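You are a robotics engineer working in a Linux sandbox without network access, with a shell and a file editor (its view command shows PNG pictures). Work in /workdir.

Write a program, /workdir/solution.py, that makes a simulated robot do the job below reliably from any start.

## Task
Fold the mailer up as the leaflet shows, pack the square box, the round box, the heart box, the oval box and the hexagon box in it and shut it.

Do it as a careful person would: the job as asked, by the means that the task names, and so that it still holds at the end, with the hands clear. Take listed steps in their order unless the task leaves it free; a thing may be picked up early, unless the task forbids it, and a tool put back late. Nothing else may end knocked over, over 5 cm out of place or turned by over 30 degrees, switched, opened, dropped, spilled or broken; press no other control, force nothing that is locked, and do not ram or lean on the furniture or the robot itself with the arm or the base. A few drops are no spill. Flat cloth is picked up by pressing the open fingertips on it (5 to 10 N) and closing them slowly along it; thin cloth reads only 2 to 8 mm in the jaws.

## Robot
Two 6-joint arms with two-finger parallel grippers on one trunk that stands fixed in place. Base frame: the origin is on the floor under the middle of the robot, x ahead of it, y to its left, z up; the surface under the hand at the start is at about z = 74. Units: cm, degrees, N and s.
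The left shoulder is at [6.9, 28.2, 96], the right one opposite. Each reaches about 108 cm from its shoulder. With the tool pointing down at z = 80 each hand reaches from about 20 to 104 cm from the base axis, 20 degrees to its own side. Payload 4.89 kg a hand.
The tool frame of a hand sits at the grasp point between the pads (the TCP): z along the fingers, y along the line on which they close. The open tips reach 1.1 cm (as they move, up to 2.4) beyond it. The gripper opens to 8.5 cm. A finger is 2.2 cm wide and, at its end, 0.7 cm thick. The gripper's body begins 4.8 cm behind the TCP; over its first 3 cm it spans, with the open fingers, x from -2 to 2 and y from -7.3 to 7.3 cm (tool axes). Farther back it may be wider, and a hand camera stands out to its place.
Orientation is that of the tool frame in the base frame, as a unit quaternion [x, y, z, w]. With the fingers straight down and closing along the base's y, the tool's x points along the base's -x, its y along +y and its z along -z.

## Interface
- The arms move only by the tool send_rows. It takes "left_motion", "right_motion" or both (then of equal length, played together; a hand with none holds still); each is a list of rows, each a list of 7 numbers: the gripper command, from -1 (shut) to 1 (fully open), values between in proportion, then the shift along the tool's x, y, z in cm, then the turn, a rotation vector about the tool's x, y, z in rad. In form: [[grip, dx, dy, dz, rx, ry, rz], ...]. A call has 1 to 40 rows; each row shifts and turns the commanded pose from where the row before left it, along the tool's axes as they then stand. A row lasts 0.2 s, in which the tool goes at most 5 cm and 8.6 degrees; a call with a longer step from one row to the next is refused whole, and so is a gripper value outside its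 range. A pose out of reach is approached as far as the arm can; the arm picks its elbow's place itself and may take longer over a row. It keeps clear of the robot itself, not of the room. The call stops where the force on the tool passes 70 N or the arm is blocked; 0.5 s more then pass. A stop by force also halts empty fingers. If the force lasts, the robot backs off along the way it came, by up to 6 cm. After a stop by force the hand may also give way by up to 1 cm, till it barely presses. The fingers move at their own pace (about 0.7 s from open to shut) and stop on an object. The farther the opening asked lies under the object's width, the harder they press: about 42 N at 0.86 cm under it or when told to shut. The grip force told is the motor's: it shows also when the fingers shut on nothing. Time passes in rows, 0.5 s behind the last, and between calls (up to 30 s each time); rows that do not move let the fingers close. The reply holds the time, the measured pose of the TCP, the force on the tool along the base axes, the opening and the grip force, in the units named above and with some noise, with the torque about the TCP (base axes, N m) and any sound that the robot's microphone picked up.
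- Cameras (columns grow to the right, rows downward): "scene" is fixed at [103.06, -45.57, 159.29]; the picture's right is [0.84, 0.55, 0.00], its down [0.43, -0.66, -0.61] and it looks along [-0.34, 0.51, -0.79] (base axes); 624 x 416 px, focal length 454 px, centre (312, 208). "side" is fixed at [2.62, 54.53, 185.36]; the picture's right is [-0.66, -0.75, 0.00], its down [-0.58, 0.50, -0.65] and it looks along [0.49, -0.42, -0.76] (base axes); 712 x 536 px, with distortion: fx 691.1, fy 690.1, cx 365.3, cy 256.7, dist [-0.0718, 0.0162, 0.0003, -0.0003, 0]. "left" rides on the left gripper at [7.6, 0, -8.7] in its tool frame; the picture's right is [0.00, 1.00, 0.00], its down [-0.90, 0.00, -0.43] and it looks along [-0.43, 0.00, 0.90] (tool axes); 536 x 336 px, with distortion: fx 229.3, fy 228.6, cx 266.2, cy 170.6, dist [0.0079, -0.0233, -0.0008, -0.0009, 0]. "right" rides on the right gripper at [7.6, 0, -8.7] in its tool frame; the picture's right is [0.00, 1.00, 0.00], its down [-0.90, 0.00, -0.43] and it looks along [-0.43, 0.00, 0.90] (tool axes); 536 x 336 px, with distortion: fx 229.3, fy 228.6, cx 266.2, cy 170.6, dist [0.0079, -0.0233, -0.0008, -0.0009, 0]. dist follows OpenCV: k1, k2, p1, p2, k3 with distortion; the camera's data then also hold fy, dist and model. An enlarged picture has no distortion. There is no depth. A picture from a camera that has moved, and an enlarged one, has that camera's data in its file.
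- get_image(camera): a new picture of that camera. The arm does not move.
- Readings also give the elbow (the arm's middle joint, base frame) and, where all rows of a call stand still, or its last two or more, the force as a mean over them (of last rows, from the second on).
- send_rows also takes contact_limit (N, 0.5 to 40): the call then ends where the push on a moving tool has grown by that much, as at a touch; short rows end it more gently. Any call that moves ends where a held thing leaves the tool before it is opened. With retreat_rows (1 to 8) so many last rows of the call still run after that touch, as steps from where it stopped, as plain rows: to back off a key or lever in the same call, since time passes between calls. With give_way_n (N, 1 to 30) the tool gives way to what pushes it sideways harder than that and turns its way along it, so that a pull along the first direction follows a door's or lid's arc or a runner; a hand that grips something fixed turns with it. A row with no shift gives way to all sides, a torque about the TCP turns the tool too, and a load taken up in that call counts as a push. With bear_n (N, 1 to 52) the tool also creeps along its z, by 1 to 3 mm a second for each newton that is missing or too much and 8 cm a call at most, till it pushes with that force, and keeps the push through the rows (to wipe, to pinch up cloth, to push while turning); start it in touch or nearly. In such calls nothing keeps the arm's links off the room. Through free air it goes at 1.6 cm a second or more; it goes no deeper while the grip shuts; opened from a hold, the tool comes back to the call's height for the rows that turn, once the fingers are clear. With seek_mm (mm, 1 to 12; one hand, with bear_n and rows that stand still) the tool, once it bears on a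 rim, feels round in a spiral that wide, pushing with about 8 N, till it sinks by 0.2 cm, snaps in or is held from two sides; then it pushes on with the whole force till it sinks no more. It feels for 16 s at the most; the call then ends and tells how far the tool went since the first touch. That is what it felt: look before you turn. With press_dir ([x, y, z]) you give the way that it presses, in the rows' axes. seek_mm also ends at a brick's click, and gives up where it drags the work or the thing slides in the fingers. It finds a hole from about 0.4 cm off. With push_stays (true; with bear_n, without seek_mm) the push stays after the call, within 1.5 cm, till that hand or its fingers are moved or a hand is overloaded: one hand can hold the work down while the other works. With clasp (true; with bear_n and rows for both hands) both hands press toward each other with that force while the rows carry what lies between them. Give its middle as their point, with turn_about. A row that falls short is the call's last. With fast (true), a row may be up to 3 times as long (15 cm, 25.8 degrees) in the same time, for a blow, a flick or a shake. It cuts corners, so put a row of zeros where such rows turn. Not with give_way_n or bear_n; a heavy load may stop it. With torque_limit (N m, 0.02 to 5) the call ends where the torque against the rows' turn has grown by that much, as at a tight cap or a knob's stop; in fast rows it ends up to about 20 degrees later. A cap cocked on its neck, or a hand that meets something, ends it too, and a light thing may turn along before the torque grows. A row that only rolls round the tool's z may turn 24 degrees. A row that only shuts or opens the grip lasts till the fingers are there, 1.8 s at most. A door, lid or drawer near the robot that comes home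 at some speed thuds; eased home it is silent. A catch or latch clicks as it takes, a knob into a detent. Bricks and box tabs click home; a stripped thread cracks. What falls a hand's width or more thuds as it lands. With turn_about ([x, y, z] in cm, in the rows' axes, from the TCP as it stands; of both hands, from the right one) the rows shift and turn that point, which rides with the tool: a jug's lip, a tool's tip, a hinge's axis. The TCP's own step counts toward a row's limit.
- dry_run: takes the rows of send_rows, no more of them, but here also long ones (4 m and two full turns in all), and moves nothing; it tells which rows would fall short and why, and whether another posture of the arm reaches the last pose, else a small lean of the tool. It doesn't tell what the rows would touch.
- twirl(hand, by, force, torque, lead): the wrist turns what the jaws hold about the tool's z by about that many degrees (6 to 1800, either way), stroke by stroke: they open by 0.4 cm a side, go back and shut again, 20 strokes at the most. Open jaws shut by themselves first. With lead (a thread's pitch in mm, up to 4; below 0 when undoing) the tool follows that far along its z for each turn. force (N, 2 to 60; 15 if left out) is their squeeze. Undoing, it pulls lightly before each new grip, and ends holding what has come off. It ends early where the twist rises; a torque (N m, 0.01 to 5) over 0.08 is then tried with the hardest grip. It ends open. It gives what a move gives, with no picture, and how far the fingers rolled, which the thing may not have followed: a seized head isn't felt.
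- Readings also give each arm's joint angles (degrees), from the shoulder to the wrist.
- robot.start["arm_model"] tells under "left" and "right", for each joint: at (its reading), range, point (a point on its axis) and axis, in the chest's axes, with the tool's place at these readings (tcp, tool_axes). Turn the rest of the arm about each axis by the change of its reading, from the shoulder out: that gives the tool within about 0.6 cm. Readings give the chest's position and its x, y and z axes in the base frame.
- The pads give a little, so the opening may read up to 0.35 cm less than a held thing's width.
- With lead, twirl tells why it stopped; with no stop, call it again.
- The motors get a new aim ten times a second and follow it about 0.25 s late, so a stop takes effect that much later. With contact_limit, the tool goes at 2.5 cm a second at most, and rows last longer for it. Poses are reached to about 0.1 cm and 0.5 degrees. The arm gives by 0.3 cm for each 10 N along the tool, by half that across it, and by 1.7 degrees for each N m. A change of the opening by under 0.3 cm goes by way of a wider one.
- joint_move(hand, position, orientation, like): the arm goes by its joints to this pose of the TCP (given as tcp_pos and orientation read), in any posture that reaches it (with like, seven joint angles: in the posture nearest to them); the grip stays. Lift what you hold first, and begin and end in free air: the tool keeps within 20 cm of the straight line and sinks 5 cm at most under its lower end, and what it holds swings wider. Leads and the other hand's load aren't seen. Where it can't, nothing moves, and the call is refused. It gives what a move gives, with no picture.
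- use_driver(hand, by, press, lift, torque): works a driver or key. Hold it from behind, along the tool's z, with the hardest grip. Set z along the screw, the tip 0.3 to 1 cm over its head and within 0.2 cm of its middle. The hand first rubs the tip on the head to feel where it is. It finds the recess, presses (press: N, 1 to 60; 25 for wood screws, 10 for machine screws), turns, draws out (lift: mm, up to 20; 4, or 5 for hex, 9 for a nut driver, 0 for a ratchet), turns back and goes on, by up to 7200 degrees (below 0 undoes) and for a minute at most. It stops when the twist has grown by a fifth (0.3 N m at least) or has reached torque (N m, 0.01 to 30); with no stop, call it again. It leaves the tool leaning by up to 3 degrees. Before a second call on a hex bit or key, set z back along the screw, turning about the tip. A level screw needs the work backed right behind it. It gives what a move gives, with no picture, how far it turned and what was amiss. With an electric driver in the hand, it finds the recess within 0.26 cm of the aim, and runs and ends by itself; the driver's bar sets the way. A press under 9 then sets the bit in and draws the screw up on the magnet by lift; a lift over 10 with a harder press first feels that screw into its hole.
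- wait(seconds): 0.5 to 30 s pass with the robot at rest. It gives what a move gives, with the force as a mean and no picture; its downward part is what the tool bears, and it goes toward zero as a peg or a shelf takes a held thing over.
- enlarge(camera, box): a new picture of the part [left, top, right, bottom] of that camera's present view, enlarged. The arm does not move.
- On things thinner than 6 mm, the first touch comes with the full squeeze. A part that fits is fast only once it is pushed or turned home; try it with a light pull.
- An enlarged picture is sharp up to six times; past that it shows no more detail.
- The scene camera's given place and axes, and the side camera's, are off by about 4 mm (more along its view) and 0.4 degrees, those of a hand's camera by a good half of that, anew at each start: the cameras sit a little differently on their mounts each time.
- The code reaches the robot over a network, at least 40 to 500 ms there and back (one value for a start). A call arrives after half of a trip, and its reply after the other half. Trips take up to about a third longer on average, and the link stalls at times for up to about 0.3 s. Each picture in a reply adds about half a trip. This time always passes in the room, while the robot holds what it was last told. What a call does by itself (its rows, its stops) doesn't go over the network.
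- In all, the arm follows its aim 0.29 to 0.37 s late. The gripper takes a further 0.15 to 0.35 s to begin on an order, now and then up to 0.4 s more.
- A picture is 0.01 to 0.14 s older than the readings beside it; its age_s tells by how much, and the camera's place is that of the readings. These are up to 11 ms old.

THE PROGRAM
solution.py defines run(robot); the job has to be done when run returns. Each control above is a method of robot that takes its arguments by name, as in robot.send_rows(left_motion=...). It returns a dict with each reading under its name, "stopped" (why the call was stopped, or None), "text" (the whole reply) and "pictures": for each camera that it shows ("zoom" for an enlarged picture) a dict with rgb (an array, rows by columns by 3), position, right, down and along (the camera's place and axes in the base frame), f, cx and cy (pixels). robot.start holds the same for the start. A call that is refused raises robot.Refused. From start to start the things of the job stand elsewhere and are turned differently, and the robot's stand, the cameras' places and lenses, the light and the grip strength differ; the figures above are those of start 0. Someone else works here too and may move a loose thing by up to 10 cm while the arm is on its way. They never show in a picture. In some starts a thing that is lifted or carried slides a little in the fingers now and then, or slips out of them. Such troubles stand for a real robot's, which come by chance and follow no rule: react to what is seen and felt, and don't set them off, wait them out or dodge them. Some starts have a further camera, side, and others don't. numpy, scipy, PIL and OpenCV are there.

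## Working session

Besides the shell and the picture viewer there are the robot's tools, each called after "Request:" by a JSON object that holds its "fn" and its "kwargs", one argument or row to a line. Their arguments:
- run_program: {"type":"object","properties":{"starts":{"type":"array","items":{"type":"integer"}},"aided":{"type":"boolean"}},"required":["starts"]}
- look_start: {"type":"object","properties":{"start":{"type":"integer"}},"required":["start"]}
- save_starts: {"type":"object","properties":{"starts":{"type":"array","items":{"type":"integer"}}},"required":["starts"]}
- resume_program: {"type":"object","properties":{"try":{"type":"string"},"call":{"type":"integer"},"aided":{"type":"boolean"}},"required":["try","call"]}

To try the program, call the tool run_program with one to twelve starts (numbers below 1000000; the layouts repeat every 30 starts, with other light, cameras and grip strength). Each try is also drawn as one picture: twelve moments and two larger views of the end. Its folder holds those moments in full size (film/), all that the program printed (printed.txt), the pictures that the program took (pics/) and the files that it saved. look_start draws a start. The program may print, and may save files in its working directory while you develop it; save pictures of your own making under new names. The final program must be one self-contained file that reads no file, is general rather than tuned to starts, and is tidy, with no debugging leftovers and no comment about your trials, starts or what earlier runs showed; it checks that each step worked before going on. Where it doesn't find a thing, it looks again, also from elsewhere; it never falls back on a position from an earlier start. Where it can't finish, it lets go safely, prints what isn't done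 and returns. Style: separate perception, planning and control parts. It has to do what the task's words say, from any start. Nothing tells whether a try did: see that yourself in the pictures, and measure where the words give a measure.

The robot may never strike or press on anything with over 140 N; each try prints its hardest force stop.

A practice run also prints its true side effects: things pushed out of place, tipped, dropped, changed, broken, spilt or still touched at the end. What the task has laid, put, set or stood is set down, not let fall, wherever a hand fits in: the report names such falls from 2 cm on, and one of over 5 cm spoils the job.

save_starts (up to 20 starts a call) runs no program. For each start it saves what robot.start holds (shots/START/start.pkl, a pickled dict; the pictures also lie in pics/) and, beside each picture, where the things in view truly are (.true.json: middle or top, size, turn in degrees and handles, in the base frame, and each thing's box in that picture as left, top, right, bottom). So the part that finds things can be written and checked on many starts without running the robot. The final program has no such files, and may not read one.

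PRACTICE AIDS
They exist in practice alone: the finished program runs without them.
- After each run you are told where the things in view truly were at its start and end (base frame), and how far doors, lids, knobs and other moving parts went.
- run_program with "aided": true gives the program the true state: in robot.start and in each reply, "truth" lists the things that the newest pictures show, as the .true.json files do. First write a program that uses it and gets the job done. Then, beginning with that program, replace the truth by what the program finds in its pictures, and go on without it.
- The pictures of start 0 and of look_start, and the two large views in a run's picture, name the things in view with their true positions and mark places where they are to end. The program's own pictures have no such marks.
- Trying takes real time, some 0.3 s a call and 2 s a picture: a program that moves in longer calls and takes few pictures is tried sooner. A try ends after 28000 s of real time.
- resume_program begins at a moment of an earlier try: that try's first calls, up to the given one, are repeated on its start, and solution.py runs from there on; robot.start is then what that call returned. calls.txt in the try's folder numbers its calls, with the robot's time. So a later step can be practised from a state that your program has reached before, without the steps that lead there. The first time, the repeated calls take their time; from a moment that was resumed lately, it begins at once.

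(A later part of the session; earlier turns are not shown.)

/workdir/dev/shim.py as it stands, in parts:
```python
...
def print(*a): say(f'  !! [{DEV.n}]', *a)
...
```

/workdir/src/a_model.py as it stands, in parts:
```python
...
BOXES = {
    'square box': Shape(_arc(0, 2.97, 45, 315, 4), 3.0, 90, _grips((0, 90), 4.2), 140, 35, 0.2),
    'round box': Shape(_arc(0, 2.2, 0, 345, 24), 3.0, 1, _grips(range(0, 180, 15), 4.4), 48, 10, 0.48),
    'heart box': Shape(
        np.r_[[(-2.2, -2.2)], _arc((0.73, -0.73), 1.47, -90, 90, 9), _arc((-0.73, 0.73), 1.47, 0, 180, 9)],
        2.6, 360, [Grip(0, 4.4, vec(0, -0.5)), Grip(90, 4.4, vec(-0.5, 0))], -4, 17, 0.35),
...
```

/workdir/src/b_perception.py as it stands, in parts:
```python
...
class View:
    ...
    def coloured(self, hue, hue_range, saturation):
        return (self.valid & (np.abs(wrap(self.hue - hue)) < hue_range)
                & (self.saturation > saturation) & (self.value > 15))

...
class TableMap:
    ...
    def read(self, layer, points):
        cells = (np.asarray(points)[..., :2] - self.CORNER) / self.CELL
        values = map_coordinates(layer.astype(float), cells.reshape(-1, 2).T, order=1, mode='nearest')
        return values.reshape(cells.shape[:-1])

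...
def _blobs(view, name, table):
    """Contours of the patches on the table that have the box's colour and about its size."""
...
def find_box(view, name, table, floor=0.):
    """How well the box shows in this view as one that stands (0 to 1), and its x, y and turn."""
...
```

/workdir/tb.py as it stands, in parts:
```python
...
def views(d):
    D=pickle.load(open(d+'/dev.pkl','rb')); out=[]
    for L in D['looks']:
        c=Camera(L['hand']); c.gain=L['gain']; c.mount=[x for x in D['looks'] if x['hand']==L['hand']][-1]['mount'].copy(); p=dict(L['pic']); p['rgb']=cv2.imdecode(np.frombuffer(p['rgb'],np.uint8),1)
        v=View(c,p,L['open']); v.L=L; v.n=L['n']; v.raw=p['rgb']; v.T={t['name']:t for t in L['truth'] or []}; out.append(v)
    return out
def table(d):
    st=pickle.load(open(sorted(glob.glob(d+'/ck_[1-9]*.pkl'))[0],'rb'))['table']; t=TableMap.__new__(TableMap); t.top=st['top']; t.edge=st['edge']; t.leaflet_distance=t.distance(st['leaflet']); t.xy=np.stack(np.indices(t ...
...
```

Request:
{"fn": "run_program", "kwargs": {
  "starts": [14,17,18,19],
  "aided": true
}}

```text
start 14: the program ran to its end; ended at 1897 s after 686 calls; force stops 0; side effects: sample heart was dropped, not set down; square box was let fall 4 cm into its place; heart box was let fall 5 cm into its place; picture: runs/058_start14/film.png
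truly, at the start (base frame, cm): mailer middle [76.0, -5.9, 74.1], turned 19.0 degrees; square box middle [79.9, -27.2, 75.5], turned 158.0 degrees; mailer inside top [76.0, -5.8, 74.3], turned 19.0 degrees; round box middle [70.4, 27.3, 75.5], turned 149.0 degrees; heart box middle [70.6, -30.1, 75.3], turned 144.0 degrees; oval box middle [87.2, 16.8, 75.4], turned 125.0 degrees; hexagon box middle [91.2, -33.0, 75.5], turned 38.0 degrees; mailer left lid wing middle [60.5, 8.1, 74.1], turned to 0.0 degrees (shut 90.0, open 0.0); mailer lid flap middle [67.7, 18.9, 74.1], turned to 0.0 degrees (shut 90.0, open 0.0); mailer lid middle [70.3, 11.1, 74.1], turned to 0.0 degrees (shut 90.0, open 0.0); mailer left back ear middle [62.5, -0.8, 74.1], turned to 0.0 degrees (shut 90.0, open 0.0); mailer back wall middle [73.1, 2.8, 74.1], turned to -0.0 degrees (shut 90.0, open 0.0); mailer right lid wing middle [80.0, 14.6, 74.1], turned to 0.0 degrees (shut 90.0, open 0.0); mailer left front ear middle [68.4, -18.4, 74.1], turned to -0.0 degrees (shut 90.0, open 0.0); mailer left side middle [65.4, -9.5, 74.1], turned to 0.0 degrees (shut 90.0, open 0.0); mailer right back ear middle [83.7, 6.3, 74.1], turned to 0.0 degrees (shut 90.0, open 0.0)
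truly, at the end (base frame, cm): mailer middle [68.2, -8.9, 74.1], turned 0.0 degrees; square box middle [75.2, -13.3, 76.4], turned -180.0 degrees; mailer inside top [68.2, -8.8, 74.3], turned 0.0 degrees; round box middle [63.0, -11.3, 75.8], turned 152.0 degrees; heart box middle [70.2, -13.4, 75.9], turned -180.0 degrees; oval box middle [86.8, -18.3, 75.4], turned 143.0 degrees; hexagon box middle [63.2, -6.2, 75.8], turned -30.0 degrees; mailer wall top middle [68.3, -15.8, 78.2], turned to 92.9 degrees (shut 90.0, open 0.0); mailer right side middle [77.4, -8.9, 76.2], turned to 89.6 degrees (shut 90.0, open 0.0); mailer right back ear middle [75.0, -1.7, 76.2], turned to 80.7 degrees (shut 90.0, open 0.0); mailer inner wall middle [68.3, -15.4, 76.2], turned to 86.1 degrees (shut 90.0, open 0.0); mailer right front ear middle [74.9, -15.7, 76.2], turned to 89.5 degrees (shut 90.0, open 0.0); mailer front wall middle [68.3, -16.1, 76.2], turned to 89.3 degrees (shut 90.0, open 0.0); mailer left back ear middle [61.3, -1.7, 76.2], turned to 78.4 degrees (shut 90.0, open 0.0); mailer back wall middle [68.2, 0.3, 74.2], turned to 0.0 degrees (shut 90.0, open 0.0); mailer left side middle [59.1, -9.0, 76.2], turned to 89.7 degrees (shut 90.0, open 0.0)
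truly, parts that move: mailer left lid wing turns from 90 (shut) to 0 (open) degrees: 0 at the start, -0.6 to 159.1 on the way, 95 at the end; mailer lid flap turns from 90 (shut) to 0 (open) degrees: 0 at the start, 0 to 127.9 on the way, 73.8 at the end; mailer lid turns from 90 (shut) to 0 (open) degrees: 0 at the start, -0.2 to 0.2 on the way, -0 at the end; mailer left back ear turns from 90 (shut) to 0 (open) degrees: 0 at the start, -43.3 to 136.9 on the way, 78.4 at the end; mailer back wall turns from 90 (shut) to 0 (open) degrees: -0 at the start, -0.2 to 0.3 on the way, 0 at the end; mailer right lid wing turns from 90 (shut) to 0 (open) degrees: 0 at the start, 0 to 157.5 on the way, 93.9 at the end; mailer left front ear turns from 90 (shut) to 0 (open) degrees: -0 at the start, -43.3 to 141.4 on the way, 89.5 at the end; mailer left side turns from 90 (shut) to 0 (open) degrees: 0 at the start, -1.2 to 150 on the way, 89.7 at the end

DROP heart box at [ 1.57 -5.93  8.53] -> [ 1.88 -4.53  1.9 ] tilt 90
  !! [408] pack the heart box: forced drop
   BODY [416, 418, 420, 422] heart box 0.67 [ 2.4  -4.49  2.89] top=[-0.03  0.99  0.12] [0.53 0.04 0.99] 90
   BODY [424, 426, 428, 430] heart box 0.74 [ 2.4  -4.47  2.85] top=[-0.06  0.99  0.11] [0.53 0.06 0.95] 90
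   BODY [432, 434, 436, 438] heart box 0.74 [ 2.42 -4.5   2.84] top=[-0.07  0.99  0.09] [0.55 0.03 0.94] 90
  !! [438] pack the heart box: the heart box is not seen clearly
   BODY [446, 448, 450, 452] heart box 0.68 [ 2.46 -4.5   2.77] top=[-0.05  0.99  0.1 ] [0.56 0.03 0.87] 90
   BODY [454, 456, 458, 460] heart box 0.74 [ 2.52 -4.53  2.69] top=[-0.05  1.    0.07] [0.61 0.   0.79] 90
   BODY [462, 464, 466, 468] heart box 0.73 [ 2.45 -4.48  2.82] top=[-0.09  0.99  0.09] [0.54 0.05 0.92] 90
  !! [468] pack the heart box: the heart box is not seen clearly
   BODY [476, 478, 480, 482] heart box 0.69 [ 2.49 -4.55  2.66] top=[-0.02  1.    0.06] [ 0.61 -0.02  0.76] 90
   BODY [484, 486, 488, 490] heart box 0.73 [ 2.47 -4.47  2.82] top=[-0.02  0.99  0.12] [0.58 0.05 0.92] 90
   BODY [492, 494, 496, 498] heart box 0.75 [ 2.47 -4.53  2.69] top=[-0.04  1.    0.07] [ 0.59 -0.01  0.79] 90
  !! [498] pack the heart box: the heart box is not seen clearly
GAVE UP pack the heart box no success in 4 tries
DROP oval box at [ 8.52 10.62  8.62] -> [ 8.25 10.25  2.1 ] tilt 16
  !! [513] pack the oval box: forced drop
   BODY [521, 523, 525, 527] oval box 0.92 [ 8.39 10.18  2.14] top=[-0.06 -0.3   0.95] [ 0.15 -0.04  0.04] 16
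   BODY [542, 544, 546, 548] oval box 0.96 [18.03 -9.24  1.41] top=[-0.    0.01  1.  ] [-0.03 -0.02  0.01] 0
  !! [558] pack the oval box: the box does not go all the way down
   BODY [573, 575, 577, 579] oval box 0.96 [18.13 -9.33  1.43] top=[ 0.   -0.01  1.  ] [-0.03 -0.01  0.03] 0
  !! [589] pack the oval box: the box does not go all the way down
   BODY [604, 606, 608, 610] oval box 0.97 [18.19 -9.54  1.4 ] top=[ 0.01 -0.01  1.  ] [ 0.03 -0.02  0.  ] 0
  !! [620] pack the oval box: the box does not go all the way down
GAVE UP pack the oval box no success in 4 tries
DROP hexagon box at [ 4.37 -6.47  8.97] -> [  3.55 -12.05   2.2 ] tilt 90
  !! [641] pack the hexagon box: forced drop
   BODY [649, 651, 653, 655] hexagon box 0.85 [  3.51 -12.09   2.19] top=[ 0.06  1.   -0.02] [-0.04 -0.03 -0.01] 90
   BODY [666, 668, 670, 672] hexagon box 0.89 [  2.85 -15.88   1.51] top=[ 0.03 -0.02  1.  ] [ 0.02 -0.02  0.01] 180
cpu 115 t 1895.6

start 17: the program ran to its end; ended at 1812 s after 707 calls; force stops 0; side effects: heart box was let fall 3 cm into its place; picture: runs/058_start17/film.png
truly, at the start (base frame, cm): mailer middle [77.1, -12.4, 74.1], turned 21.0 degrees; square box middle [78.9, -37.2, 75.5], turned 174.0 degrees; mailer inside top [77.0, -12.2, 74.3], turned 21.0 degrees; round box middle [65.4, 25.6, 75.5], turned 12.0 degrees; heart box middle [62.6, -32.3, 75.3], turned -45.0 degrees; oval box middle [87.0, 20.6, 75.4], turned 97.0 degrees; hexagon box middle [98.3, -34.1, 75.5], turned -96.0 degrees; mailer lid flap middle [67.9, 12.1, 74.1], turned to 0.0 degrees (shut 90.0, open 0.0); mailer left front ear middle [69.9, -25.1, 74.1], turned to -0.0 degrees (shut 90.0, open 0.0); mailer left lid wing middle [61.1, 1.0,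 74.1], turned to 0.0 degrees (shut 90.0, open 0.0); mailer lid middle [70.8, 4.4, 74.1], turned to -0.0 degrees (shut 90.0, open 0.0); mailer left side middle [66.6, -16.4, 74.1], turned to 0.0 degrees (shut 90.0, open 0.0); mailer inner wall middle [82.0, -25.5, 74.1], turned to 0.0 degrees (shut 90.0, open 0.0); mailer wall top middle [81.2, -23.3, 74.1], turned to -0.0 degrees (shut 90.0, open 0.0); mailer front wall middle [80.3, -21.0, 74.1], turned to -0.0 degrees (shut 90.0, open 0.0); mailer left back ear middle [63.4, -7.8, 74.1], turned to 0.0 degrees (shut 90.0, open 0.0)
truly, at the end (base frame, cm): mailer middle [69.2, -9.9, 74.1], turned 2.0 degrees; square box middle [74.8, -12.0, 75.8], turned -178.0 degrees; mailer inside top [69.2, -9.7, 74.3], turned 2.0 degrees; round box middle [63.3, -12.6, 75.8], turned 69.0 degrees; heart box middle [67.9, -14.8, 76.6], turned 2.0 degrees; oval box middle [93.1, 20.6, 75.4], turned 101.0 degrees; hexagon box middle [64.3, -6.4, 75.8], turned 32.0 degrees; mailer wall top middle [69.4, -16.7, 78.2], turned to 93.7 degrees (shut 90.0, open 0.0); mailer right back ear middle [75.9, -2.4, 76.2], turned to 78.9 degrees (shut 90.0, open 0.0); mailer right side middle [78.4, -9.6, 76.2], turned to 89.8 degrees (shut 90.0, open 0.0); mailer inner wall middle [69.4, -16.3, 76.2], turned to 85.3 degrees (shut 90.0, open 0.0); mailer right front ear middle [76.0, -16.5, 76.2], turned to 89.5 degrees (shut 90.0, open 0.0); mailer front wall middle [69.4, -17.1, 76.2], turned to 89.3 degrees (shut 90.0, open 0.0); mailer left back ear middle [62.2, -2.9, 76.2], turned to 80.3 degrees (shut 90.0, open 0.0); mailer back wall middle [69.0, -0.7, 74.2], turned to 0.0 degrees (shut 90.0, open 0.0); mailer left side middle [60.1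, -10.1, 76.2], turned to 89.9 degrees (shut 90.0, open 0.0)
truly, parts that move: mailer lid flap turns from 90 (shut) to 0 (open) degrees: 0 at the start, 0 to 131.6 on the way, 75.6 at the end; mailer left front ear turns from 90 (shut) to 0 (open) degrees: -0 at the start, -62.5 to 140.7 on the way, 89.5 at the end; mailer left lid wing turns from 90 (shut) to 0 (open) degrees: 0 at the start, 0 to 163.3 on the way, 97.5 at the end; mailer lid turns from 90 (shut) to 0 (open) degrees: -0 at the start, -0.3 to 0.2 on the way, -0 at the end; mailer left side turns from 90 (shut) to 0 (open) degrees: 0 at the start, -0.2 to 155.5 on the way, 89.9 at the end; mailer inner wall turns from 90 (shut) to 0 (open) degrees: 0 at the start, -0.2 to 108.5 on the way, 85.3 at the end; mailer wall top turns from 90 (shut) to 0 (open) degrees: -0 at the start, -0 to 97.8 on the way, 93.7 at the end; mailer front wall turns from 90 (shut) to 0 (open) degrees: -0 at the start, -0.1 to 90.1 on the way, 89.3 at the end
Y [374, 376, 378, 380] heart box 0.69 [-1.66 -5.01  1.82] top=[-0.06  1.    0.01] [-0.09 -0.06 -0.78] 90
   BODY [382, 384, 386, 388] heart box 0.71 [-1.67 -4.99  1.83] top=[-0.04  1.    0.01] [-0.1  -0.04 -0.77] 90
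   BODY [390, 392, 394, 396] heart box 0.71 [-1.66 -5.02  1.78] top=[-0.04  1.    0.  ] [-0.08 -0.07 -0.82] 90
  !! [396] pack the heart box: the heart box is not seen clearly
   BODY [404, 406, 408, 410] heart box 0.71 [-1.65 -5.02  1.78] top=[-0.05  1.    0.  ] [-0.09 -0.07 -0.82] 90
   BODY [412, 414, 416, 418] heart box 0.71 [-1.65 -5.01  1.81] top=[-0.04  1.    0.  ] [-0.1  -0.06 -0.79] 90
   BODY [420, 422, 424, 426] heart box 0.71 [-1.65 -5.01  1.81] top=[-0.05  1.    0.01] [-0.09 -0.06 -0.79] 90
  !! [426] pack the heart box: the heart box is not seen clearly
   BODY [434, 436, 438, 440] heart box 0.71 [-1.65 -4.99  1.81] top=[-0.04  1.    0.01] [-0.08 -0.05 -0.79] 90
   BODY [442, 444, 446, 448] heart box 0.72 [-1.65 -5.    1.78] top=[-0.04  1.   -0.  ] [-0.08 -0.06 -0.82] 90
   BODY [450, 452, 454, 456] heart box 0.72 [-1.64 -5.    1.78] top=[-0.05  1.    0.01] [-0.08 -0.06 -0.82] 90
  !! [456] pack the heart box: the heart box is not seen clearly
GAVE UP pack the heart box no success in 4 tries
  !! [466] pack the oval box: the oval box is not in the jaws
  !! [506] pack the oval box: the oval box is not seen clearly
  !! [545] pack the oval box: the oval box is not seen clearly
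  !! [584] pack the oval box: the oval box is not seen clearly
GAVE UP pack the oval box no success in 4 tries
DROP hexagon box at [ 5.11 -5.78  8.97] -> [ 5.02 -5.29  5.5 ] tilt 19
  !! [598] pack the hexagon box: forced drop
   BODY [606, 608, 610, 612] hexagon box 0.87 [ 5.06 -5.33  5.5 ] top=[-0.    0.32  0.95] [ 0.03 -0.04 -0.  ] 19
   BODY [614, 616, 618, 620] hexagon box 0.89 [ 4.99 -5.3   5.57] top=[0.01 0.36 0.93] [-0.04 -0.02  0.07] 19
   BODY [634, 636, 638, 640] hexagon box 0.88 [  4.67 -15.4    1.54] top=[ 0.03 -0.01  1.  ] [ 0.03 -0.02  0.04] 0
  !! [654] pack the hexagon box: the round box does not stand in its place
   BODY [662, 664, 666, 668] round box 0.83 [-5.93 -2.3   2.04] top=[ 0.12 -0.04  0.99] [-0.11 -0.04  0.24] 0
  !! [673] pack the hexagon box: something is in the way of the fingers
   BODY [682, 684, 686, 688] round box 0.86 [-5.91 -2.27  1.98] top=[-0.01 -0.01  1.  ] [-0.04 -0.05  0.18] 0
  !! [705] pack the hexagon box: the round box does not stand in its place
GAVE UP pack the hexagon box no success in 4 tries
cpu 123 t 1812.3

start 18: the program ran to its end; ended at 1606 s after 628 calls; force stops 0; side effects: oval box was let fall 4 cm into its place; picture: runs/058_start18/film.png
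truly, at the start (base frame, cm): mailer middle [82.4, -11.0, 74.1], turned -7.0 degrees; square box middle [97.7, -34.3, 75.5], turned -85.0 degrees; mailer inside top [82.5, -10.9, 74.3], turned -7.0 degrees; round box middle [70.6, 22.8, 75.5], turned 37.0 degrees; heart box middle [76.5, -37.8, 75.3], turned 111.0 degrees; oval box middle [84.9, 35.5, 75.4], turned -177.0 degrees; hexagon box middle [89.3, -37.4, 75.5], turned 101.0 degrees; mailer left lid wing middle [74.5, 8.3, 74.1], turned to 0.0 degrees (shut 90.0, open 0.0); mailer left front ear middle [70.2, -19.0, 74.1], turned to -0.0 degrees (shut 90.0, open 0.0); mailer left back ear middle [72.5, -0.6, 74.1], turned to 0.0 degrees (shut 90.0, open 0.0); mailer lid flap middle [85.6, 15.0, 74.1], turned to 0.0 degrees (shut 90.0, open 0.0); mailer lid middle [84.6, 6.8, 74.1], turned to 0.0 degrees (shut 90.0, open 0.0); mailer inner wall middle [80.7, -24.9, 74.1], turned to 0.0 degrees (shut 90.0, open 0.0); mailer left side middle [71.3, -9.7, 74.1], turned to 0.0 degrees (shut 90.0, open 0.0); mailer wall top middle [81.0, -22.6, 74.1], turned to -0.0 degrees (shut 90.0, open 0.0); mailer front wall middle [81.3, -20.2, 74.1], turned to -0.0 degrees (shut 90.0, open 0.0)
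truly, at the end (base frame, cm): 
truly, parts that move: mailer left lid wing turns from 90 (shut) to 0 (open) degrees: 0 at the start, -0.1 to 165.2 on the way, 98.8 at the end; mailer left front ear turns from 90 (shut) to 0 (open) degrees: -0 at the start, -33.4 to 141.2 on the way, 89.5 at the end; mailer left back ear turns from 90 (shut) to 0 (open) degrees: 0 at the start, -33.3 to 138.2 on the way, 79.1 at the end; mailer lid flap turns from 90 (shut) to 0 (open) degrees: 0 at the start, 0 to 134.8 on the way, 78.5 at the end; mailer lid turns from 90 (shut) to 0 (open) degrees: 0 at the start, -0.3 to 0.3 on the way, 0.1 at the end; mailer inner wall turns from 90 (shut) to 0 (open) degrees: 0 at the start, -0.2 to 121.8 on the way, 85.9 at the end; mailer left side turns from 90 (shut) to 0 (open) degrees: 0 at the start, -3.3 to 147.7 on the way, 89.7 at the end; mailer wall top turns from 90 (shut) to 0 (open) degrees: -0 at the start, -0 to 95.5 on the way, 93.1 at the end
of the fingers
   BODY [392, 394, 396, 398] round box 0.89 [-4.81 21.8   1.9 ] top=[-0.03  0.06  1.  ] [ -1.5  -14.92   0.4 ] 0
DROP heart box at [ 1.61 -5.01  8.47] -> ?
  !! [430] pack the heart box: forced drop
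   BODY [438, 440, 442, 444] heart box 0.91 [ 4.12 -2.85  2.61] top=[-0.69 -0.72 -0.01] [ 0.92 26.18  1.31] 0
   BODY [458, 460, 462, 464] heart box 0.94 [  3.9  -15.76   2.25] top=[0.8  0.6  0.01] [ 0.7  13.28  0.95] 0
  [465] right hand out of reach, approached as far as the arm can: row 14 (row 14: joint 3 at its end (1 is at the shoulder); short by 0.3 cm and 3.0 degrees)
  !! [466] pack the heart box: the right hand fell short of its aim
   BODY [474, 476, 478, 480] heart box 0.94 [  3.89 -15.75   2.26] top=[0.8 0.6 0. ] [ 0.7  13.28  0.96] 0
  [481] right hand out of reach, approached as far as the arm can: row 14 (row 14: joint 3 at its end (1 is at the shoulder); short by 0.4 cm and 6.0 degrees)
  !! [482] pack the heart box: the right hand fell short of its aim
   BODY [490, 492, 494, 496] heart box 0.93 [  3.91 -15.74   2.26] top=[0.8  0.6  0.01] [ 0.71 13.28  0.96] 0
  [497] right hand out of reach, approached as far as the arm can: row 14 (row 14: joint 3 at its end (1 is at the shoulder); short by 0.4 cm and 4.0 degrees)
  !! [498] pack the heart box: the right hand fell short of its aim
GAVE UP pack the heart box no success in 4 tries
  [501] right hand out of reach, approached as far as the arm can: row 1 (row 1: joint 3 at its end (1 is at the shoulder); short by 3.0 cm and 0.0 degrees)
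  !! [502] pack the oval box: the right hand fell short of its aim
DROP oval box at [ 6.76 24.45  8.85] -> ?
  !! [522] pack the oval box: forced drop
   BODY [530, 532, 534, 536] oval box 0.90 [ 5.65 22.59  2.42] top=[ 0.1  -0.99  0.03] [ -5.95 -21.73   1.02] 0
GAVE UP pack the oval box no grasp of the oval box is within reach
  !! [544] pack the hexagon box: something is in the way of the fingers
   BODY [552, 554, 556, 558] hexagon box 0.78 [ 14.13 -33.99   1.56] top=[-0.   -0.01  1.  ] [-1.89 -5.37  0.06] 0
   BODY [560, 562, 564, 566] hexagon box 0.86 [ 14.09 -34.05   1.53] top=[-0. -0.  1.] [-1.93 -5.43  0.03] 0
DROP hexagon box at [ 0.12 -7.06  9.06] -> ?
  !! [580] pack the hexagon box: forced drop
   BODY [588, 590, 592, 594] hexagon box 0.88 [ 0.08 -7.02  6.17] top=[-0.05  0.03  1.  ] [-15.94  21.6    4.67] 0
   BODY [608, 610, 612, 614] hexagon box 0.88 [ -3.24 -21.81   1.58] top=[0.01 0.01 1.  ] [-19.28   6.81   0.08] 0
cpu 90 t 1604.9

start 19: the program ran to its end; ended at 1438 s after 612 calls; force stops 0; side effects: none; picture: runs/058_start19/film.png
truly, at the start (base frame, cm): mailer middle [77.2, -10.8, 74.1], turned -5.0 degrees; square box middle [71.2, -37.0, 75.5], turned -166.0 degrees; mailer inside top [77.2, -10.6, 74.3], turned -5.0 degrees; round box middle [85.2, 21.4, 75.5], turned -106.0 degrees; heart box middle [92.7, -37.0, 75.3], turned -83.0 degrees; oval box middle [65.6, 19.9, 75.4], turned -72.0 degrees; hexagon box middle [103.0, -36.0, 75.5], turned -12.0 degrees; mailer left lid wing middle [68.6, 8.2, 74.1], turned to 0.0 degrees (shut 90.0, open 0.0); mailer lid flap middle [79.5, 15.3, 74.1], turned to 0.0 degrees (shut 90.0, open 0.0); mailer lid middle [78.8, 7.1, 74.1], turned to 0.0 degrees (shut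 90.0, open 0.0); mailer left back ear middle [66.9, -0.7, 74.1], turned to 0.0 degrees (shut 90.0, open 0.0); mailer back wall middle [78.0, -1.6, 74.1], turned to -0.0 degrees (shut 90.0, open 0.0); mailer left front ear middle [65.3, -19.2, 74.1], turned to -0.0 degrees (shut 90.0, open 0.0); mailer right lid wing middle [89.0, 6.4, 74.1], turned to 0.0 degrees (shut 90.0, open 0.0); mailer inner wall middle [76.0, -24.7, 74.1], turned to 0.0 degrees (shut 90.0, open 0.0); mailer left side middle [66.1, -9.8, 74.1], turned to 0.0 degrees (shut 90.0, open 0.0)
truly, at the end (base frame, cm): mailer middle [68.7, -9.4, 74.1], turned 0.0 degrees; square box middle [73.9, -11.9, 75.8], turned 180.0 degrees; mailer inside top [68.7, -9.2, 74.3], turned 0.0 degrees; round box middle [63.0, -11.6, 75.8], turned -15.0 degrees; heart box middle [69.3, -7.0, 75.6], turned 135.0 degrees; oval box middle [68.3, -12.0, 75.7], turned -1.0 degrees; hexagon box middle [64.0, -6.3, 75.8], turned 150.0 degrees; mailer wall top middle [68.6, -16.2, 78.2], turned to 93.8 degrees (shut 90.0, open 0.0); mailer left side middle [59.6, -9.3, 76.2], turned to 91.8 degrees (shut 90.0, open 0.0); mailer left front ear middle [62.1, -16.1, 76.1], turned to 89.5 degrees (shut 90.0, open 0.0); mailer inner wall middle [68.6, -15.8, 76.2], turned to 85.2 degrees (shut 90.0, open 0.0); mailer front wall middle [68.6, -16.5, 76.2], turned to 89.3 degrees (shut 90.0, open 0.0); mailer left back ear middle [61.9, -2.1, 76.1], turned to 79.9 degrees (shut 90.0, open 0.0); mailer right front ear middle [75.2, -16.2, 76.2], turned to 89.5 degrees (shut 90.0, open 0.0); mailer back wall middle [68.7, -0.1, 74.2], turned to 0.0 degrees (shut 90.0, open 0.0); mailer right side middle [77.8, -9.4, 76.2],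 turned to 89.7 degrees (shut 90.0, open 0.0)
truly, parts that move: mailer left lid wing turns from 90 (shut) to 0 (open) degrees: 0 at the start, -0.1 to 170 on the way, 99.9 at the end; mailer lid flap turns from 90 (shut) to 0 (open) degrees: 0 at the start, -0.1 to 135.9 on the way, 77.7 at the end; mailer lid turns from 90 (shut) to 0 (open) degrees: 0 at the start, -0.2 to 0.2 on the way, -0 at the end; mailer left back ear turns from 90 (shut) to 0 (open) degrees: 0 at the start, -38.7 to 139.9 on the way, 79.9 at the end; mailer back wall turns from 90 (shut) to 0 (open) degrees: -0 at the start, -0.2 to 0.3 on the way, 0 at the end; mailer left front ear turns from 90 (shut) to 0 (open) degrees: -0 at the start, -38.8 to 142 on the way, 89.5 at the end; mailer right lid wing turns from 90 (shut) to 0 (open) degrees: 0 at the start, 0 to 162.8 on the way, 97.2 at the end; mailer inner wall turns from 90 (shut) to 0 (open) degrees: 0 at the start, -0.2 to 109.2 on the way, 85.2 at the end
4, 256, 258] square box 0.87 [  4.89 -10.25   2.  ] top=[ 0.13 -0.99  0.  ] [ 0.    0.01 -0.1 ] 90
   BODY [272, 274, 276, 278] square box 0.94 [  4.42 -14.61   1.41] top=[0.01 0.   1.  ] [-0.02  0.06 -0.09] 0
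DROP round box at [ 7.68 25.17  8.85] -> [ 8.   55.69  2.2 ] tilt 90
  !! [305] pack the round box: forced drop
   BODY [330, 332, 334, 336] round box 0.90 [ 7.82 55.66  2.18] top=[ 1.    0.08 -0.01] [-0.05 -0.02 -0.02] 90
  [337] left hand out of reach, approached as far as the arm can: row 17 (row 17: joint 3 at its end (1 is at the shoulder); short by 0.3 cm and 4.0 degrees)
  !! [338] pack the round box: the left hand fell short of its aim
   BODY [346, 348, 350, 352] round box 0.89 [ 7.87 55.63  2.2 ] top=[-1.   -0.08  0.02] [-0.04 -0.   -0.  ] 90
   BODY [363, 365, 367, 369] round box 0.89 [ 9.97 55.45  1.49] top=[0.02 0.   1.  ] [-0.03 -0.01 -0.01] 180
DROP heart box at [10.11 -8.73  8.53] -> [  9.82 -10.6    1.6 ] tilt 90
  !! [396] pack the heart box: forced drop
   BODY [404, 406, 408, 410] heart box 0.94 [ 10.37 -10.36   2.14] top=[-0.31  0.95  0.01] [0.49 0.25 0.54] 90
   BODY [425, 427, 429] heart box 0.94 [10.29 33.04  1.31] top=[-0.    0.02  1.  ] [0.   0.85 0.01] 180
DROP oval box at [-2.58 23.52  8.69] -> [-3.78 21.79  2.1 ] tilt 90
  !! [455] pack the oval box: forced drop
   BODY [463, 465, 467, 469] oval box 0.94 [-3.93 21.73  2.18] top=[0.27 0.96 0.02] [-0.08  0.    0.08] 90
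   BODY [483, 485, 487, 489] oval box 0.96 [-5.08 34.1   1.4 ] top=[0.02 0.01 1.  ] [-0.09 -0.02 -0.  ] 180
DROP hexagon box at [ 6.62 -5.96  8.92] -> [ 6.62 -4.93  5.6 ] tilt 23
  !! [516] pack the hexagon box: forced drop
   BODY [524, 526, 528, 530] hexagon box 0.85 [ 6.66 -5.03  5.46] top=[-0.1   0.36  0.93] [-0.02 -0.06 -0.14] 23
   BODY [532, 534, 536, 538] hexagon box 0.92 [ 6.67 -5.03  5.5 ] top=[-0.12  0.35  0.93] [-0.01 -0.07 -0.1 ] 23
   BODY [552, 554, 556, 558] hexagon box 0.87 [  7.32 -15.33   1.46] top=[ 0.03 -0.01  1.  ] [-0.01  0.03 -0.04] 0
  !! [572] pack the hexagon box: the round box does not stand in its place
   BODY [580, 582, 584, 586] round box 0.89 [-5.71 -2.32  1.91] top=[-0.08  0.08  0.99] [-0.15 -0.02  0.11] 180
  !! [591] pack the hexagon box: something is in the way of the fingers
   BODY [599, 601, 603, 605] round box 0.90 [-5.68 -2.33  1.94] top=[-0.13  0.02  0.99] [-0.11 -0.02  0.14] 180
  !! [610] pack the hexagon box: something is in the way of the fingers
GAVE UP pack the hexagon box no success in 4 tries
cpu 88 t 1437.7
```

```bash
cd /workdir && for s in 14 17 18 19; do echo S$s; grep -h "DROP\|BODY\|!!\|GAVE" runs/058_start$s/log.txt | cut -c1-150 | awk '/heart/{exit} {print}' | head -14; done; sed -n '/==== 8/,/^\[47[0-9]\]/p' runs/058_start17/log.txt | cut -c1-140 | tail -12;  sed -n '/^\[47[0-9]\]/,/^\[49[0-9]\]/p' runs/058_start17/log.txt | cut -c1-140 | head -30; grep -A8 "FIT .572\|FIT .654" runs/058_start1[79]/log.txt | cut -c1-140
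```

```text
S14
DROP square box at [ 6.6  -6.53  8.9 ] -> [ 6.86 -4.42  2.4 ] tilt 90
  !! [242] pack the square box: forced drop
   BODY [250, 252, 254, 256] square box 0.60 [ 6.83 -4.59  2.52] top=[-0.04  1.   -0.05] [ 0.02 -0.16  0.12] 90
   BODY [258, 260, 262, 264] square box 0.63 [ 6.8  -4.56  2.56] top=[-0.04  1.   -0.03] [-0.02 -0.14  0.16] 90
   BODY [266, 268, 270, 272] square box 0.63 [ 6.79 -4.57  2.54] top=[-0.05  1.   -0.03] [-0.02 -0.14  0.14] 90
  !! [272] pack the square box: the square box is not seen clearly
   BODY [280, 282, 284, 286] square box 0.59 [ 6.81 -4.62  2.53] top=[-0.03  1.   -0.05] [ 0.02 -0.18  0.13] 90
   BODY [288, 290, 292, 294] square box 0.63 [ 6.76 -4.6   2.6 ] top=[-0.04  1.   -0.03] [-0.03 -0.15  0.2 ] 90
   BODY [296, 298, 300, 302] square box 0.63 [ 6.76 -4.6   2.54] top=[-0.04  1.   -0.04] [-0.03 -0.15  0.14] 90
  !! [302] pack the square box: the square box is not seen clearly
   BODY [310, 312, 314, 316] square box 0.59 [ 6.78 -4.59  2.54] top=[-0.04  1.   -0.04] [-0.01 -0.15  0.14] 90
   BODY [318, 320, 322, 324] square box 0.64 [ 6.75 -4.58  2.58] top=[-0.04  1.   -0.03] [-0.04 -0.15  0.18] 90
   BODY [326, 328, 330, 332] square box 0.64 [ 6.77 -4.6   2.55] top=[-0.03  1.   -0.03] [-0.02 -0.16  0.15] 90
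  !! [332] pack the square box: the square box is not seen clearly
S17
DROP square box at [ 6.17 -8.91  8.7 ] -> [  6.35 -14.28   1.5 ] tilt 180
  !! [230] pack the square box: forced drop
   BODY [238, 240, 242, 244] square box 0.93 [  6.23 -14.28   1.62] top=[-0.03  0.   -1.  ] [-0.06  0.    0.12] 180
   BODY [255, 257, 259, 261] square box 0.91 [  6.33 -16.8    2.21] top=[-0.03  1.    0.  ] [-0.01 -0.02  0.11] 90
   BODY [272, 274, 276, 278] square box 0.92 [  6.35 -18.45   1.62] top=[0.02 0.   1.  ] [ 0.03 -0.06  0.12] 0
DROP round box at [-4.02 25.27  8.78] -> [-3.87 28.    2.2 ] tilt 90
  !! [305] pack the round box: forced drop
   BODY [313, 315, 317, 319] round box 0.90 [-3.73 27.72  2.27] top=[0.01 1.   0.01] [ 0.04 -0.15  0.07] 90
   BODY [333, 335, 337, 339] round box 0.89 [-2.94 34.44  1.56] top=[0.01 0.04 1.  ] [ 0.01 -0.02  0.06] 0
S18
DROP square box at [10.63 -8.87  9.02] -> [13.99 -8.55  2.1 ] tilt 90
  !! [237] pack the square box: forced drop
   BODY [245, 247, 249, 251] square box 0.90 [13.98 -8.52  2.2 ] top=[ 0.93 -0.36  0.  ] [-0.01  0.01  0.1 ] 90
   BODY [262, 264, 266, 268] square box 0.92 [ 13.27 -14.09   2.19] top=[ 0.91 -0.42  0.01] [-0.03  0.06  0.09] 90
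   BODY [279, 281, 283, 285] square box 0.92 [ 13.39 -13.94   2.18] top=[-0.91  0.43 -0.  ] [-0.01  0.01  0.08] 90
   BODY [296, 298, 300, 302] square box 0.93 [ 14.8  -15.68   1.62] top=[-0.   -0.01 -1.  ] [0.07 0.04 0.12] 180
   BODY [314, 316, 318, 320] square box 0.92 [ 14.63 -15.17   2.18] top=[ 0.9  -0.44  0.  ] [0.01 0.05 0.08] 90
   BODY [331, 333, 335, 337] square box 0.92 [ 14.9  -15.39   2.19] top=[-0.9   0.44  0.  ] [-0.03  0.02  0.09] 90
GAVE UP pack the square box the square box cannot be brought within reach of the mailer
DROP round box at [-4.72 22.69  8.85] -> ?
  !! [364] pack the round box: forced drop
   BODY [372, 374, 376, 378] round box 0.89 [-4.79 21.85  1.89] top=[-0.04  0.02  1.  ] [ -0.97 -14.85   0.39] 0
  !! [383] pack the round box: something is in the way of the fingers
   BODY [392, 394, 396, 398] round box 0.89 [-4.81 21.8   1.9 ] top=[-0.03  0.06  1.  ] [ -1.5  -14.92   0.4 ] 0
S19
DROP square box at [ 4.69 -8.43  8.95] -> [  4.86 -10.26   2.1 ] tilt 90
  !! [244] pack the square box: forced drop
   BODY [252, 254, 256, 258] square box 0.87 [  4.89 -10.25   2.  ] top=[ 0.13 -0.99  0.  ] [ 0.    0.01 -0.1 ] 90
   BODY [272, 274, 276, 278] square box 0.94 [  4.42 -14.61   1.41] top=[0.01 0.   1.  ] [-0.02  0.06 -0.09] 0
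DROP round box at [ 7.68 25.17  8.85] -> [ 8.   55.69  2.2 ] tilt 90
  !! [305] pack the round box: forced drop
   BODY [330, 332, 334, 336] round box 0.90 [ 7.82 55.66  2.18] top=[ 1.    0.08 -0.01] [-0.05 -0.02 -0.02] 90
  !! [338] pack the round box: the left hand fell short of its aim
   BODY [346, 348, 350, 352] round box 0.89 [ 7.87 55.63  2.2 ] top=[-1.   -0.08  0.02] [-0.04 -0.   -0.  ] 90
   BODY [363, 365, 367, 369] round box 0.89 [ 9.97 55.45  1.49] top=[0.02 0.   1.  ] [-0.03 -0.01 -0.01] 180
[460] 1218 l13 p=[17.82 29.39 10.18] e=[-0.19 -0.06 -0.01] F=[-0.9  -0.18 -0.1 ] o=8.51/0
   BOX 461 oval box 0.98 [86.97 20.52 94.89] [-0.03 -0.08] 178 0
[462] 1221 l5 p=[18.06 29.7  10.16] e=[-0.07  0.07 -0.03] F=[0.61 0.29 0.6 ] o=5.8/0
[463] 1222 l1 p=[18.04 29.79  7.26] e=[-0.08  0.17  0.07] F=[-0.51 -0.29 -0.9 ] o=5.8/0
[464] 1225 l8 p=[18.01 29.81  3.21] e=[-0.11  0.19  0.02] F=[ 0.39 -0.31 -0.1 ] o=5.8/0
[465] 1226 l1 p=[18.02 29.83  3.18] e=[-0.1   0.21 -0.01] F=[-0.09  0.4  -0.3 ] o=3.01/0
[466] 1228 l1 p=[18.02 29.83  3.18] e=[-0.1   0.21 -0.01] F=[-0.19  0.5   0.2 ] o=2.35/0
  !! [466] pack the oval box: the oval box is not in the jaws
[467] 1229 l1 p=[18.02 29.83  3.18] e=[-0.1   0.21 -0.01] F=[1.11 0.38 0.1 ] o=3.86/0
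[468] 1232 l9 p=[18.06 29.79 13.  ] e=[-0.06  0.16  0.  ] F=[ 0.9  -0.02  0.1 ] o=3.86/0
[469] 1234 r3 p=[ -7.87 -32.37  26.11] e=[0.09 0.06 0.11] F=[ 0.09 -0.5   0.  ] o=8.49/0
[470] 1238 l15 p=[ 0.09 20.91 21.16] e=[ 0.09 -0.09 -0.23] F=[-0.39  0.61  0.3 ] o=8.53/0
[470] 1238 l15 p=[ 0.09 20.91 21.16] e=[ 0.09 -0.09 -0.23] F=[-0.39  0.61  0.3 ] o=8.53/0
[470] 1238 r15 p=[ 0.03 -5.03 21.32] e=[ 0.03 -0.03 -0.07] F=[-0.02 -1.   -0.6 ] o=8.49/0
   FIT [471, 472] q=0.97 [69.36 -9.42  1.  ] d=[-0.02  0.01 -0.03] {} | fw=89 iw=85 l=0 lf=76 lfe=90 llw=98 rfe=90 rlw=96 wt=94 dM=[-0.06 -0
   BOX 471 square box 0.92 [ 74.96 -11.57   2.55] [0.16 0.13] 1 0
   BOX 472 square box 0.70 [ 74.9  -11.58   0.88] [0.1  0.12] 89 0
   BOX 471 round box 0.91 [ 63.3  -11.65  10.74] [-0.3   0.15] 1 0
   BOX 472 round box 0.70 [ 63.63 -11.66  -2.29] [0.03 0.14] 1 0
   BOX 471 heart box 0.68 [ 67.86 -14.22 229.25] [-0.04  0.18] 228 90
   BOX 472 heart box 0.89 [ 67.82 -15.13  58.37] [-0.08 -0.73] 57 90
   BOX 472 oval box 0.96 [ 93.14  20.64 100.81] [0.04 0.04] 180 0
[473] 1244 r15 p=[ -8.18 -32.57  25.83] e=[-0.25 -0.13 -0.17] F=[ 0.29 -0.71  0.2 ] o=8.49/0
[474] 1246 r5 p=[ -8.17 -32.55  25.83] e=[-0.24 -0.11 -0.17] F=[-0.39  0.41 -0.8 ] o=8.49/0
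[475] 1250 l15 p=[ 1.36 37.38 40.06] e=[ 0.06 -0.02  0.06] F=[0.21 0.7  0.2 ] o=8.53/0
[477] 1254 l9 p=[ 0.97 13.3  39.95] e=[ 0.09 -0.11 -0.05] F=[ 0.41  0.59 -0.1 ] o=8.53/0
[479] 1258 l15 p=[-6.68 51.73 25.74] e=[-0.23  0.18 -0.26] F=[ 0.09 -0.5  -0.2 ] o=8.53/0
[480] 1261 r9 p=[  0.13 -18.59  39.83] e=[-0.19 -0.01 -0.17] F=[-0.69  0.31  0.9 ] o=8.49/0
[482] 1264 r9 p=[ 0.68  5.38 39.9 ] e=[-0.06 -0.03 -0.1 ] F=[ 0.2 -0.  -0.3] o=8.49/0
   BOX 476 square box 0.69 [ 75.09 -11.52 -14.31] [0.29 0.18] 74 0
   BOX 478 square box 0.71 [ 74.87 -11.56  -3.31] [0.07 0.14] 85 0
   BOX 481 square box 0.76 [ 74.97 -11.73  95.49] [ 0.17 -0.03] 3 0
   BOX 483 square box 0.89 [ 75.   -12.07  92.18] [ 0.2  -0.37] 0 0
   BOX 476 round box 0.89 [ 63.44 -12.04  -1.34] [-0.16 -0.24] 1 0
   BOX 478 round box 0.95 [ 63.43 -12.14   9.29] [-0.17 -0.34] 0 0
   BOX 481 round box 0.88 [ 63.36 -11.66   3.8 ] [-0.24  0.14] 1 0
   BOX 476 heart box 0.80 [ 67.87 -14.83  51.22] [-0.03 -0.43] 50 90
   BOX 478 heart box 0.78 [ 67.77 -14.4   69.98] [-0.13  0.  ] 69 90
   BOX 481 heart box 0.60 [ 67.67 -14.28 210.59] [-0.23  0.12] 210 90
   BOX 483 heart box 0.74 [ 67.64 -14.47  70.46] [-0.26 -0.07] 69 90
   BOX 476 oval box 0.91 [93.14 20.6  93.5 ] [ 0.04 -0.  ] 172 0
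   BOX 478 oval box 0.72 [ 92.89  20.2  -55.94] [-0.21 -0.4 ] 23 0
runs/058_start17/log.txt:   FIT [654] q=0.96 [69.47 -9.55  0.96] d=[ 0.1  -0.14 -0.09] {} | bw=0 fw=89 iw=85 lbe=80 ls=90 rbe=79 rfe=90 rs=9
runs/058_start17/log.txt-   BOX 654 square box 0.92 [ 74.92 -11.97   2.58] [ 0.12 -0.27] 1 0
runs/058_start17/log.txt-   BOX 654 hexagon box 0.78 [64.38 -6.53 32.82] [0.08 0.07] 2 0
runs/058_start17/log.txt-  !! [654] pack the hexagon box: the round box does not stand in its place
runs/058_start17/log.txt-[655] 1681 l3 p=[-6.53 51.81 25.62] e=[0.   0.   0.01] F=[-0.3   0.01  0.6 ] o=8.53/0
runs/058_start17/log.txt-[656] 1683 r3 p=[ 2.87  2.14 21.98] e=[-0.04 -0.01 -0.02] F=[ 0.6  -0.21 -0.7 ] o=8.52/0
runs/058_start17/log.txt-[657] 1687 l15 p=[ 0.07 21.04 21.31] e=[ 0.07  0.04 -0.08] F=[-0.51 -0.79 -0.3 ] o=8.53/0
runs/058_start17/log.txt-[657] 1687 r15 p=[ 0.03 -4.74 21.44] e=[0.03 0.26 0.05] F=[ 0.49 -0.31  0.  ] o=8.52/0
runs/058_start17/log.txt-   FIT [658, 659] q=0.97 [69.38 -9.43  1.  ] d=[-0.09  0.11  0.05] {} | fw=89 iw=85 l=0 lf=76 lfe=90 llw=98 rfe=90 
--
runs/058_start19/log.txt:   FIT [572] q=0.96 [68.79 -9.32 -0.06] d=[ 0.15 -0.02  0.22] {} | bw=0 fw=89 iw=85 lbe=80 ls=90 rbe=80 rfe=90 rs=9
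runs/058_start19/log.txt-   BOX 572 square box 0.90 [ 74.09 -12.03  91.61] [ 0.19 -0.23] 2 0
runs/058_start19/log.txt-   BOX 572 heart box 0.90 [69.98 -6.32 -0.28] [0.68 0.58] 226 180
runs/058_start19/log.txt-   BOX 572 oval box 0.94 [ 68.38 -12.08   3.31] [ 0.08 -0.08] 4 180
runs/058_start19/log.txt-  !! [572] pack the hexagon box: the round box does not stand in its place
runs/058_start19/log.txt-[573] 1342 r3 p=[ 2.88  2.01 21.94] e=[ 0.02  0.   -0.06] F=[0.7 1.  0.9] o=8.51/0
runs/058_start19/log.txt-[574] 1343 l3 p=[-6.77 51.3  26.04] e=[0. 0. 0.] F=[-0.   0.7 -0.2] o=8.53/0
runs/058_start19/log.txt-[575] 1347 l15 p=[-0.1  21.08 21.54] e=[-0.1   0.08  0.15] F=[-0.1  0.3 -0.2] o=8.53/0
runs/058_start19/log.txt-[575] 1347 r15 p=[-0.19 -4.97 21.37] e=[-0.19  0.03 -0.02] F=[0.5 0.1 0. ] o=8.51/0
```

```bash
cd /workdir && cat > tmp2.py <<'E'
from tb import *
from tb import _blobs
ims=[]
for d,n in (('runs/058_start17',654),('runs/058_start19',572)):
    v={v.n:v for v in views(d)}[n]; tm=table(d); im=np.clip(v.rgb,0,255).astype(np.uint8)[...,::-1].copy(); m=im.copy()
    s=BOXES['round box']; k=v.coloured(s.hue,s.hue_range,s.saturation); m[k]=(255,0,255)
    print([find_box(v,b,tm)[0] for b in BOXES],[len(_blobs(v,b,tm)) for b in BOXES], np.percentile(v.hue[v.coloured(48,15,.3)],[5,25,50,75,95]))
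    ims.append(np.hstack([cv2.resize(x[30:200,160:380],None,fx=2,fy=2) for x in (im,m)]))
tm=table('runs/058_start17'); a=np.dstack([tm.top*100,(tm.leaflet_distance==0)*255,tm.top*0]).astype(np.uint8); a=cv2.resize(a[::-1,::-1],(880,495),interpolation=0)
print(tm.xy[tm.leaflet_distance==0].min(0),tm.xy[tm.leaflet_distance==0].max(0),tm.read(tm.leaflet_distance,[93,20.6]))
cv2.imwrite('pics/m.png',np.vstack(ims+[a]))
E
python3 tmp2.py
```

```text
[0.9280527827019919, 0, 0.7942903836996578, 0.5717808555723678, 0.7963221861295421] [1, 0, 1, 1, 1] [33.19 34.14 35.2  49.71 51.12]
[0.910839937072084, 0, 0.9087211654968675, 0.9527523276091877, 0] [1, 0, 1, 1, 0] [33.2  34.21 48.64 59.96 60.14]
[ 97. -18.] [129.5  27. ] 4.02490309931942
```

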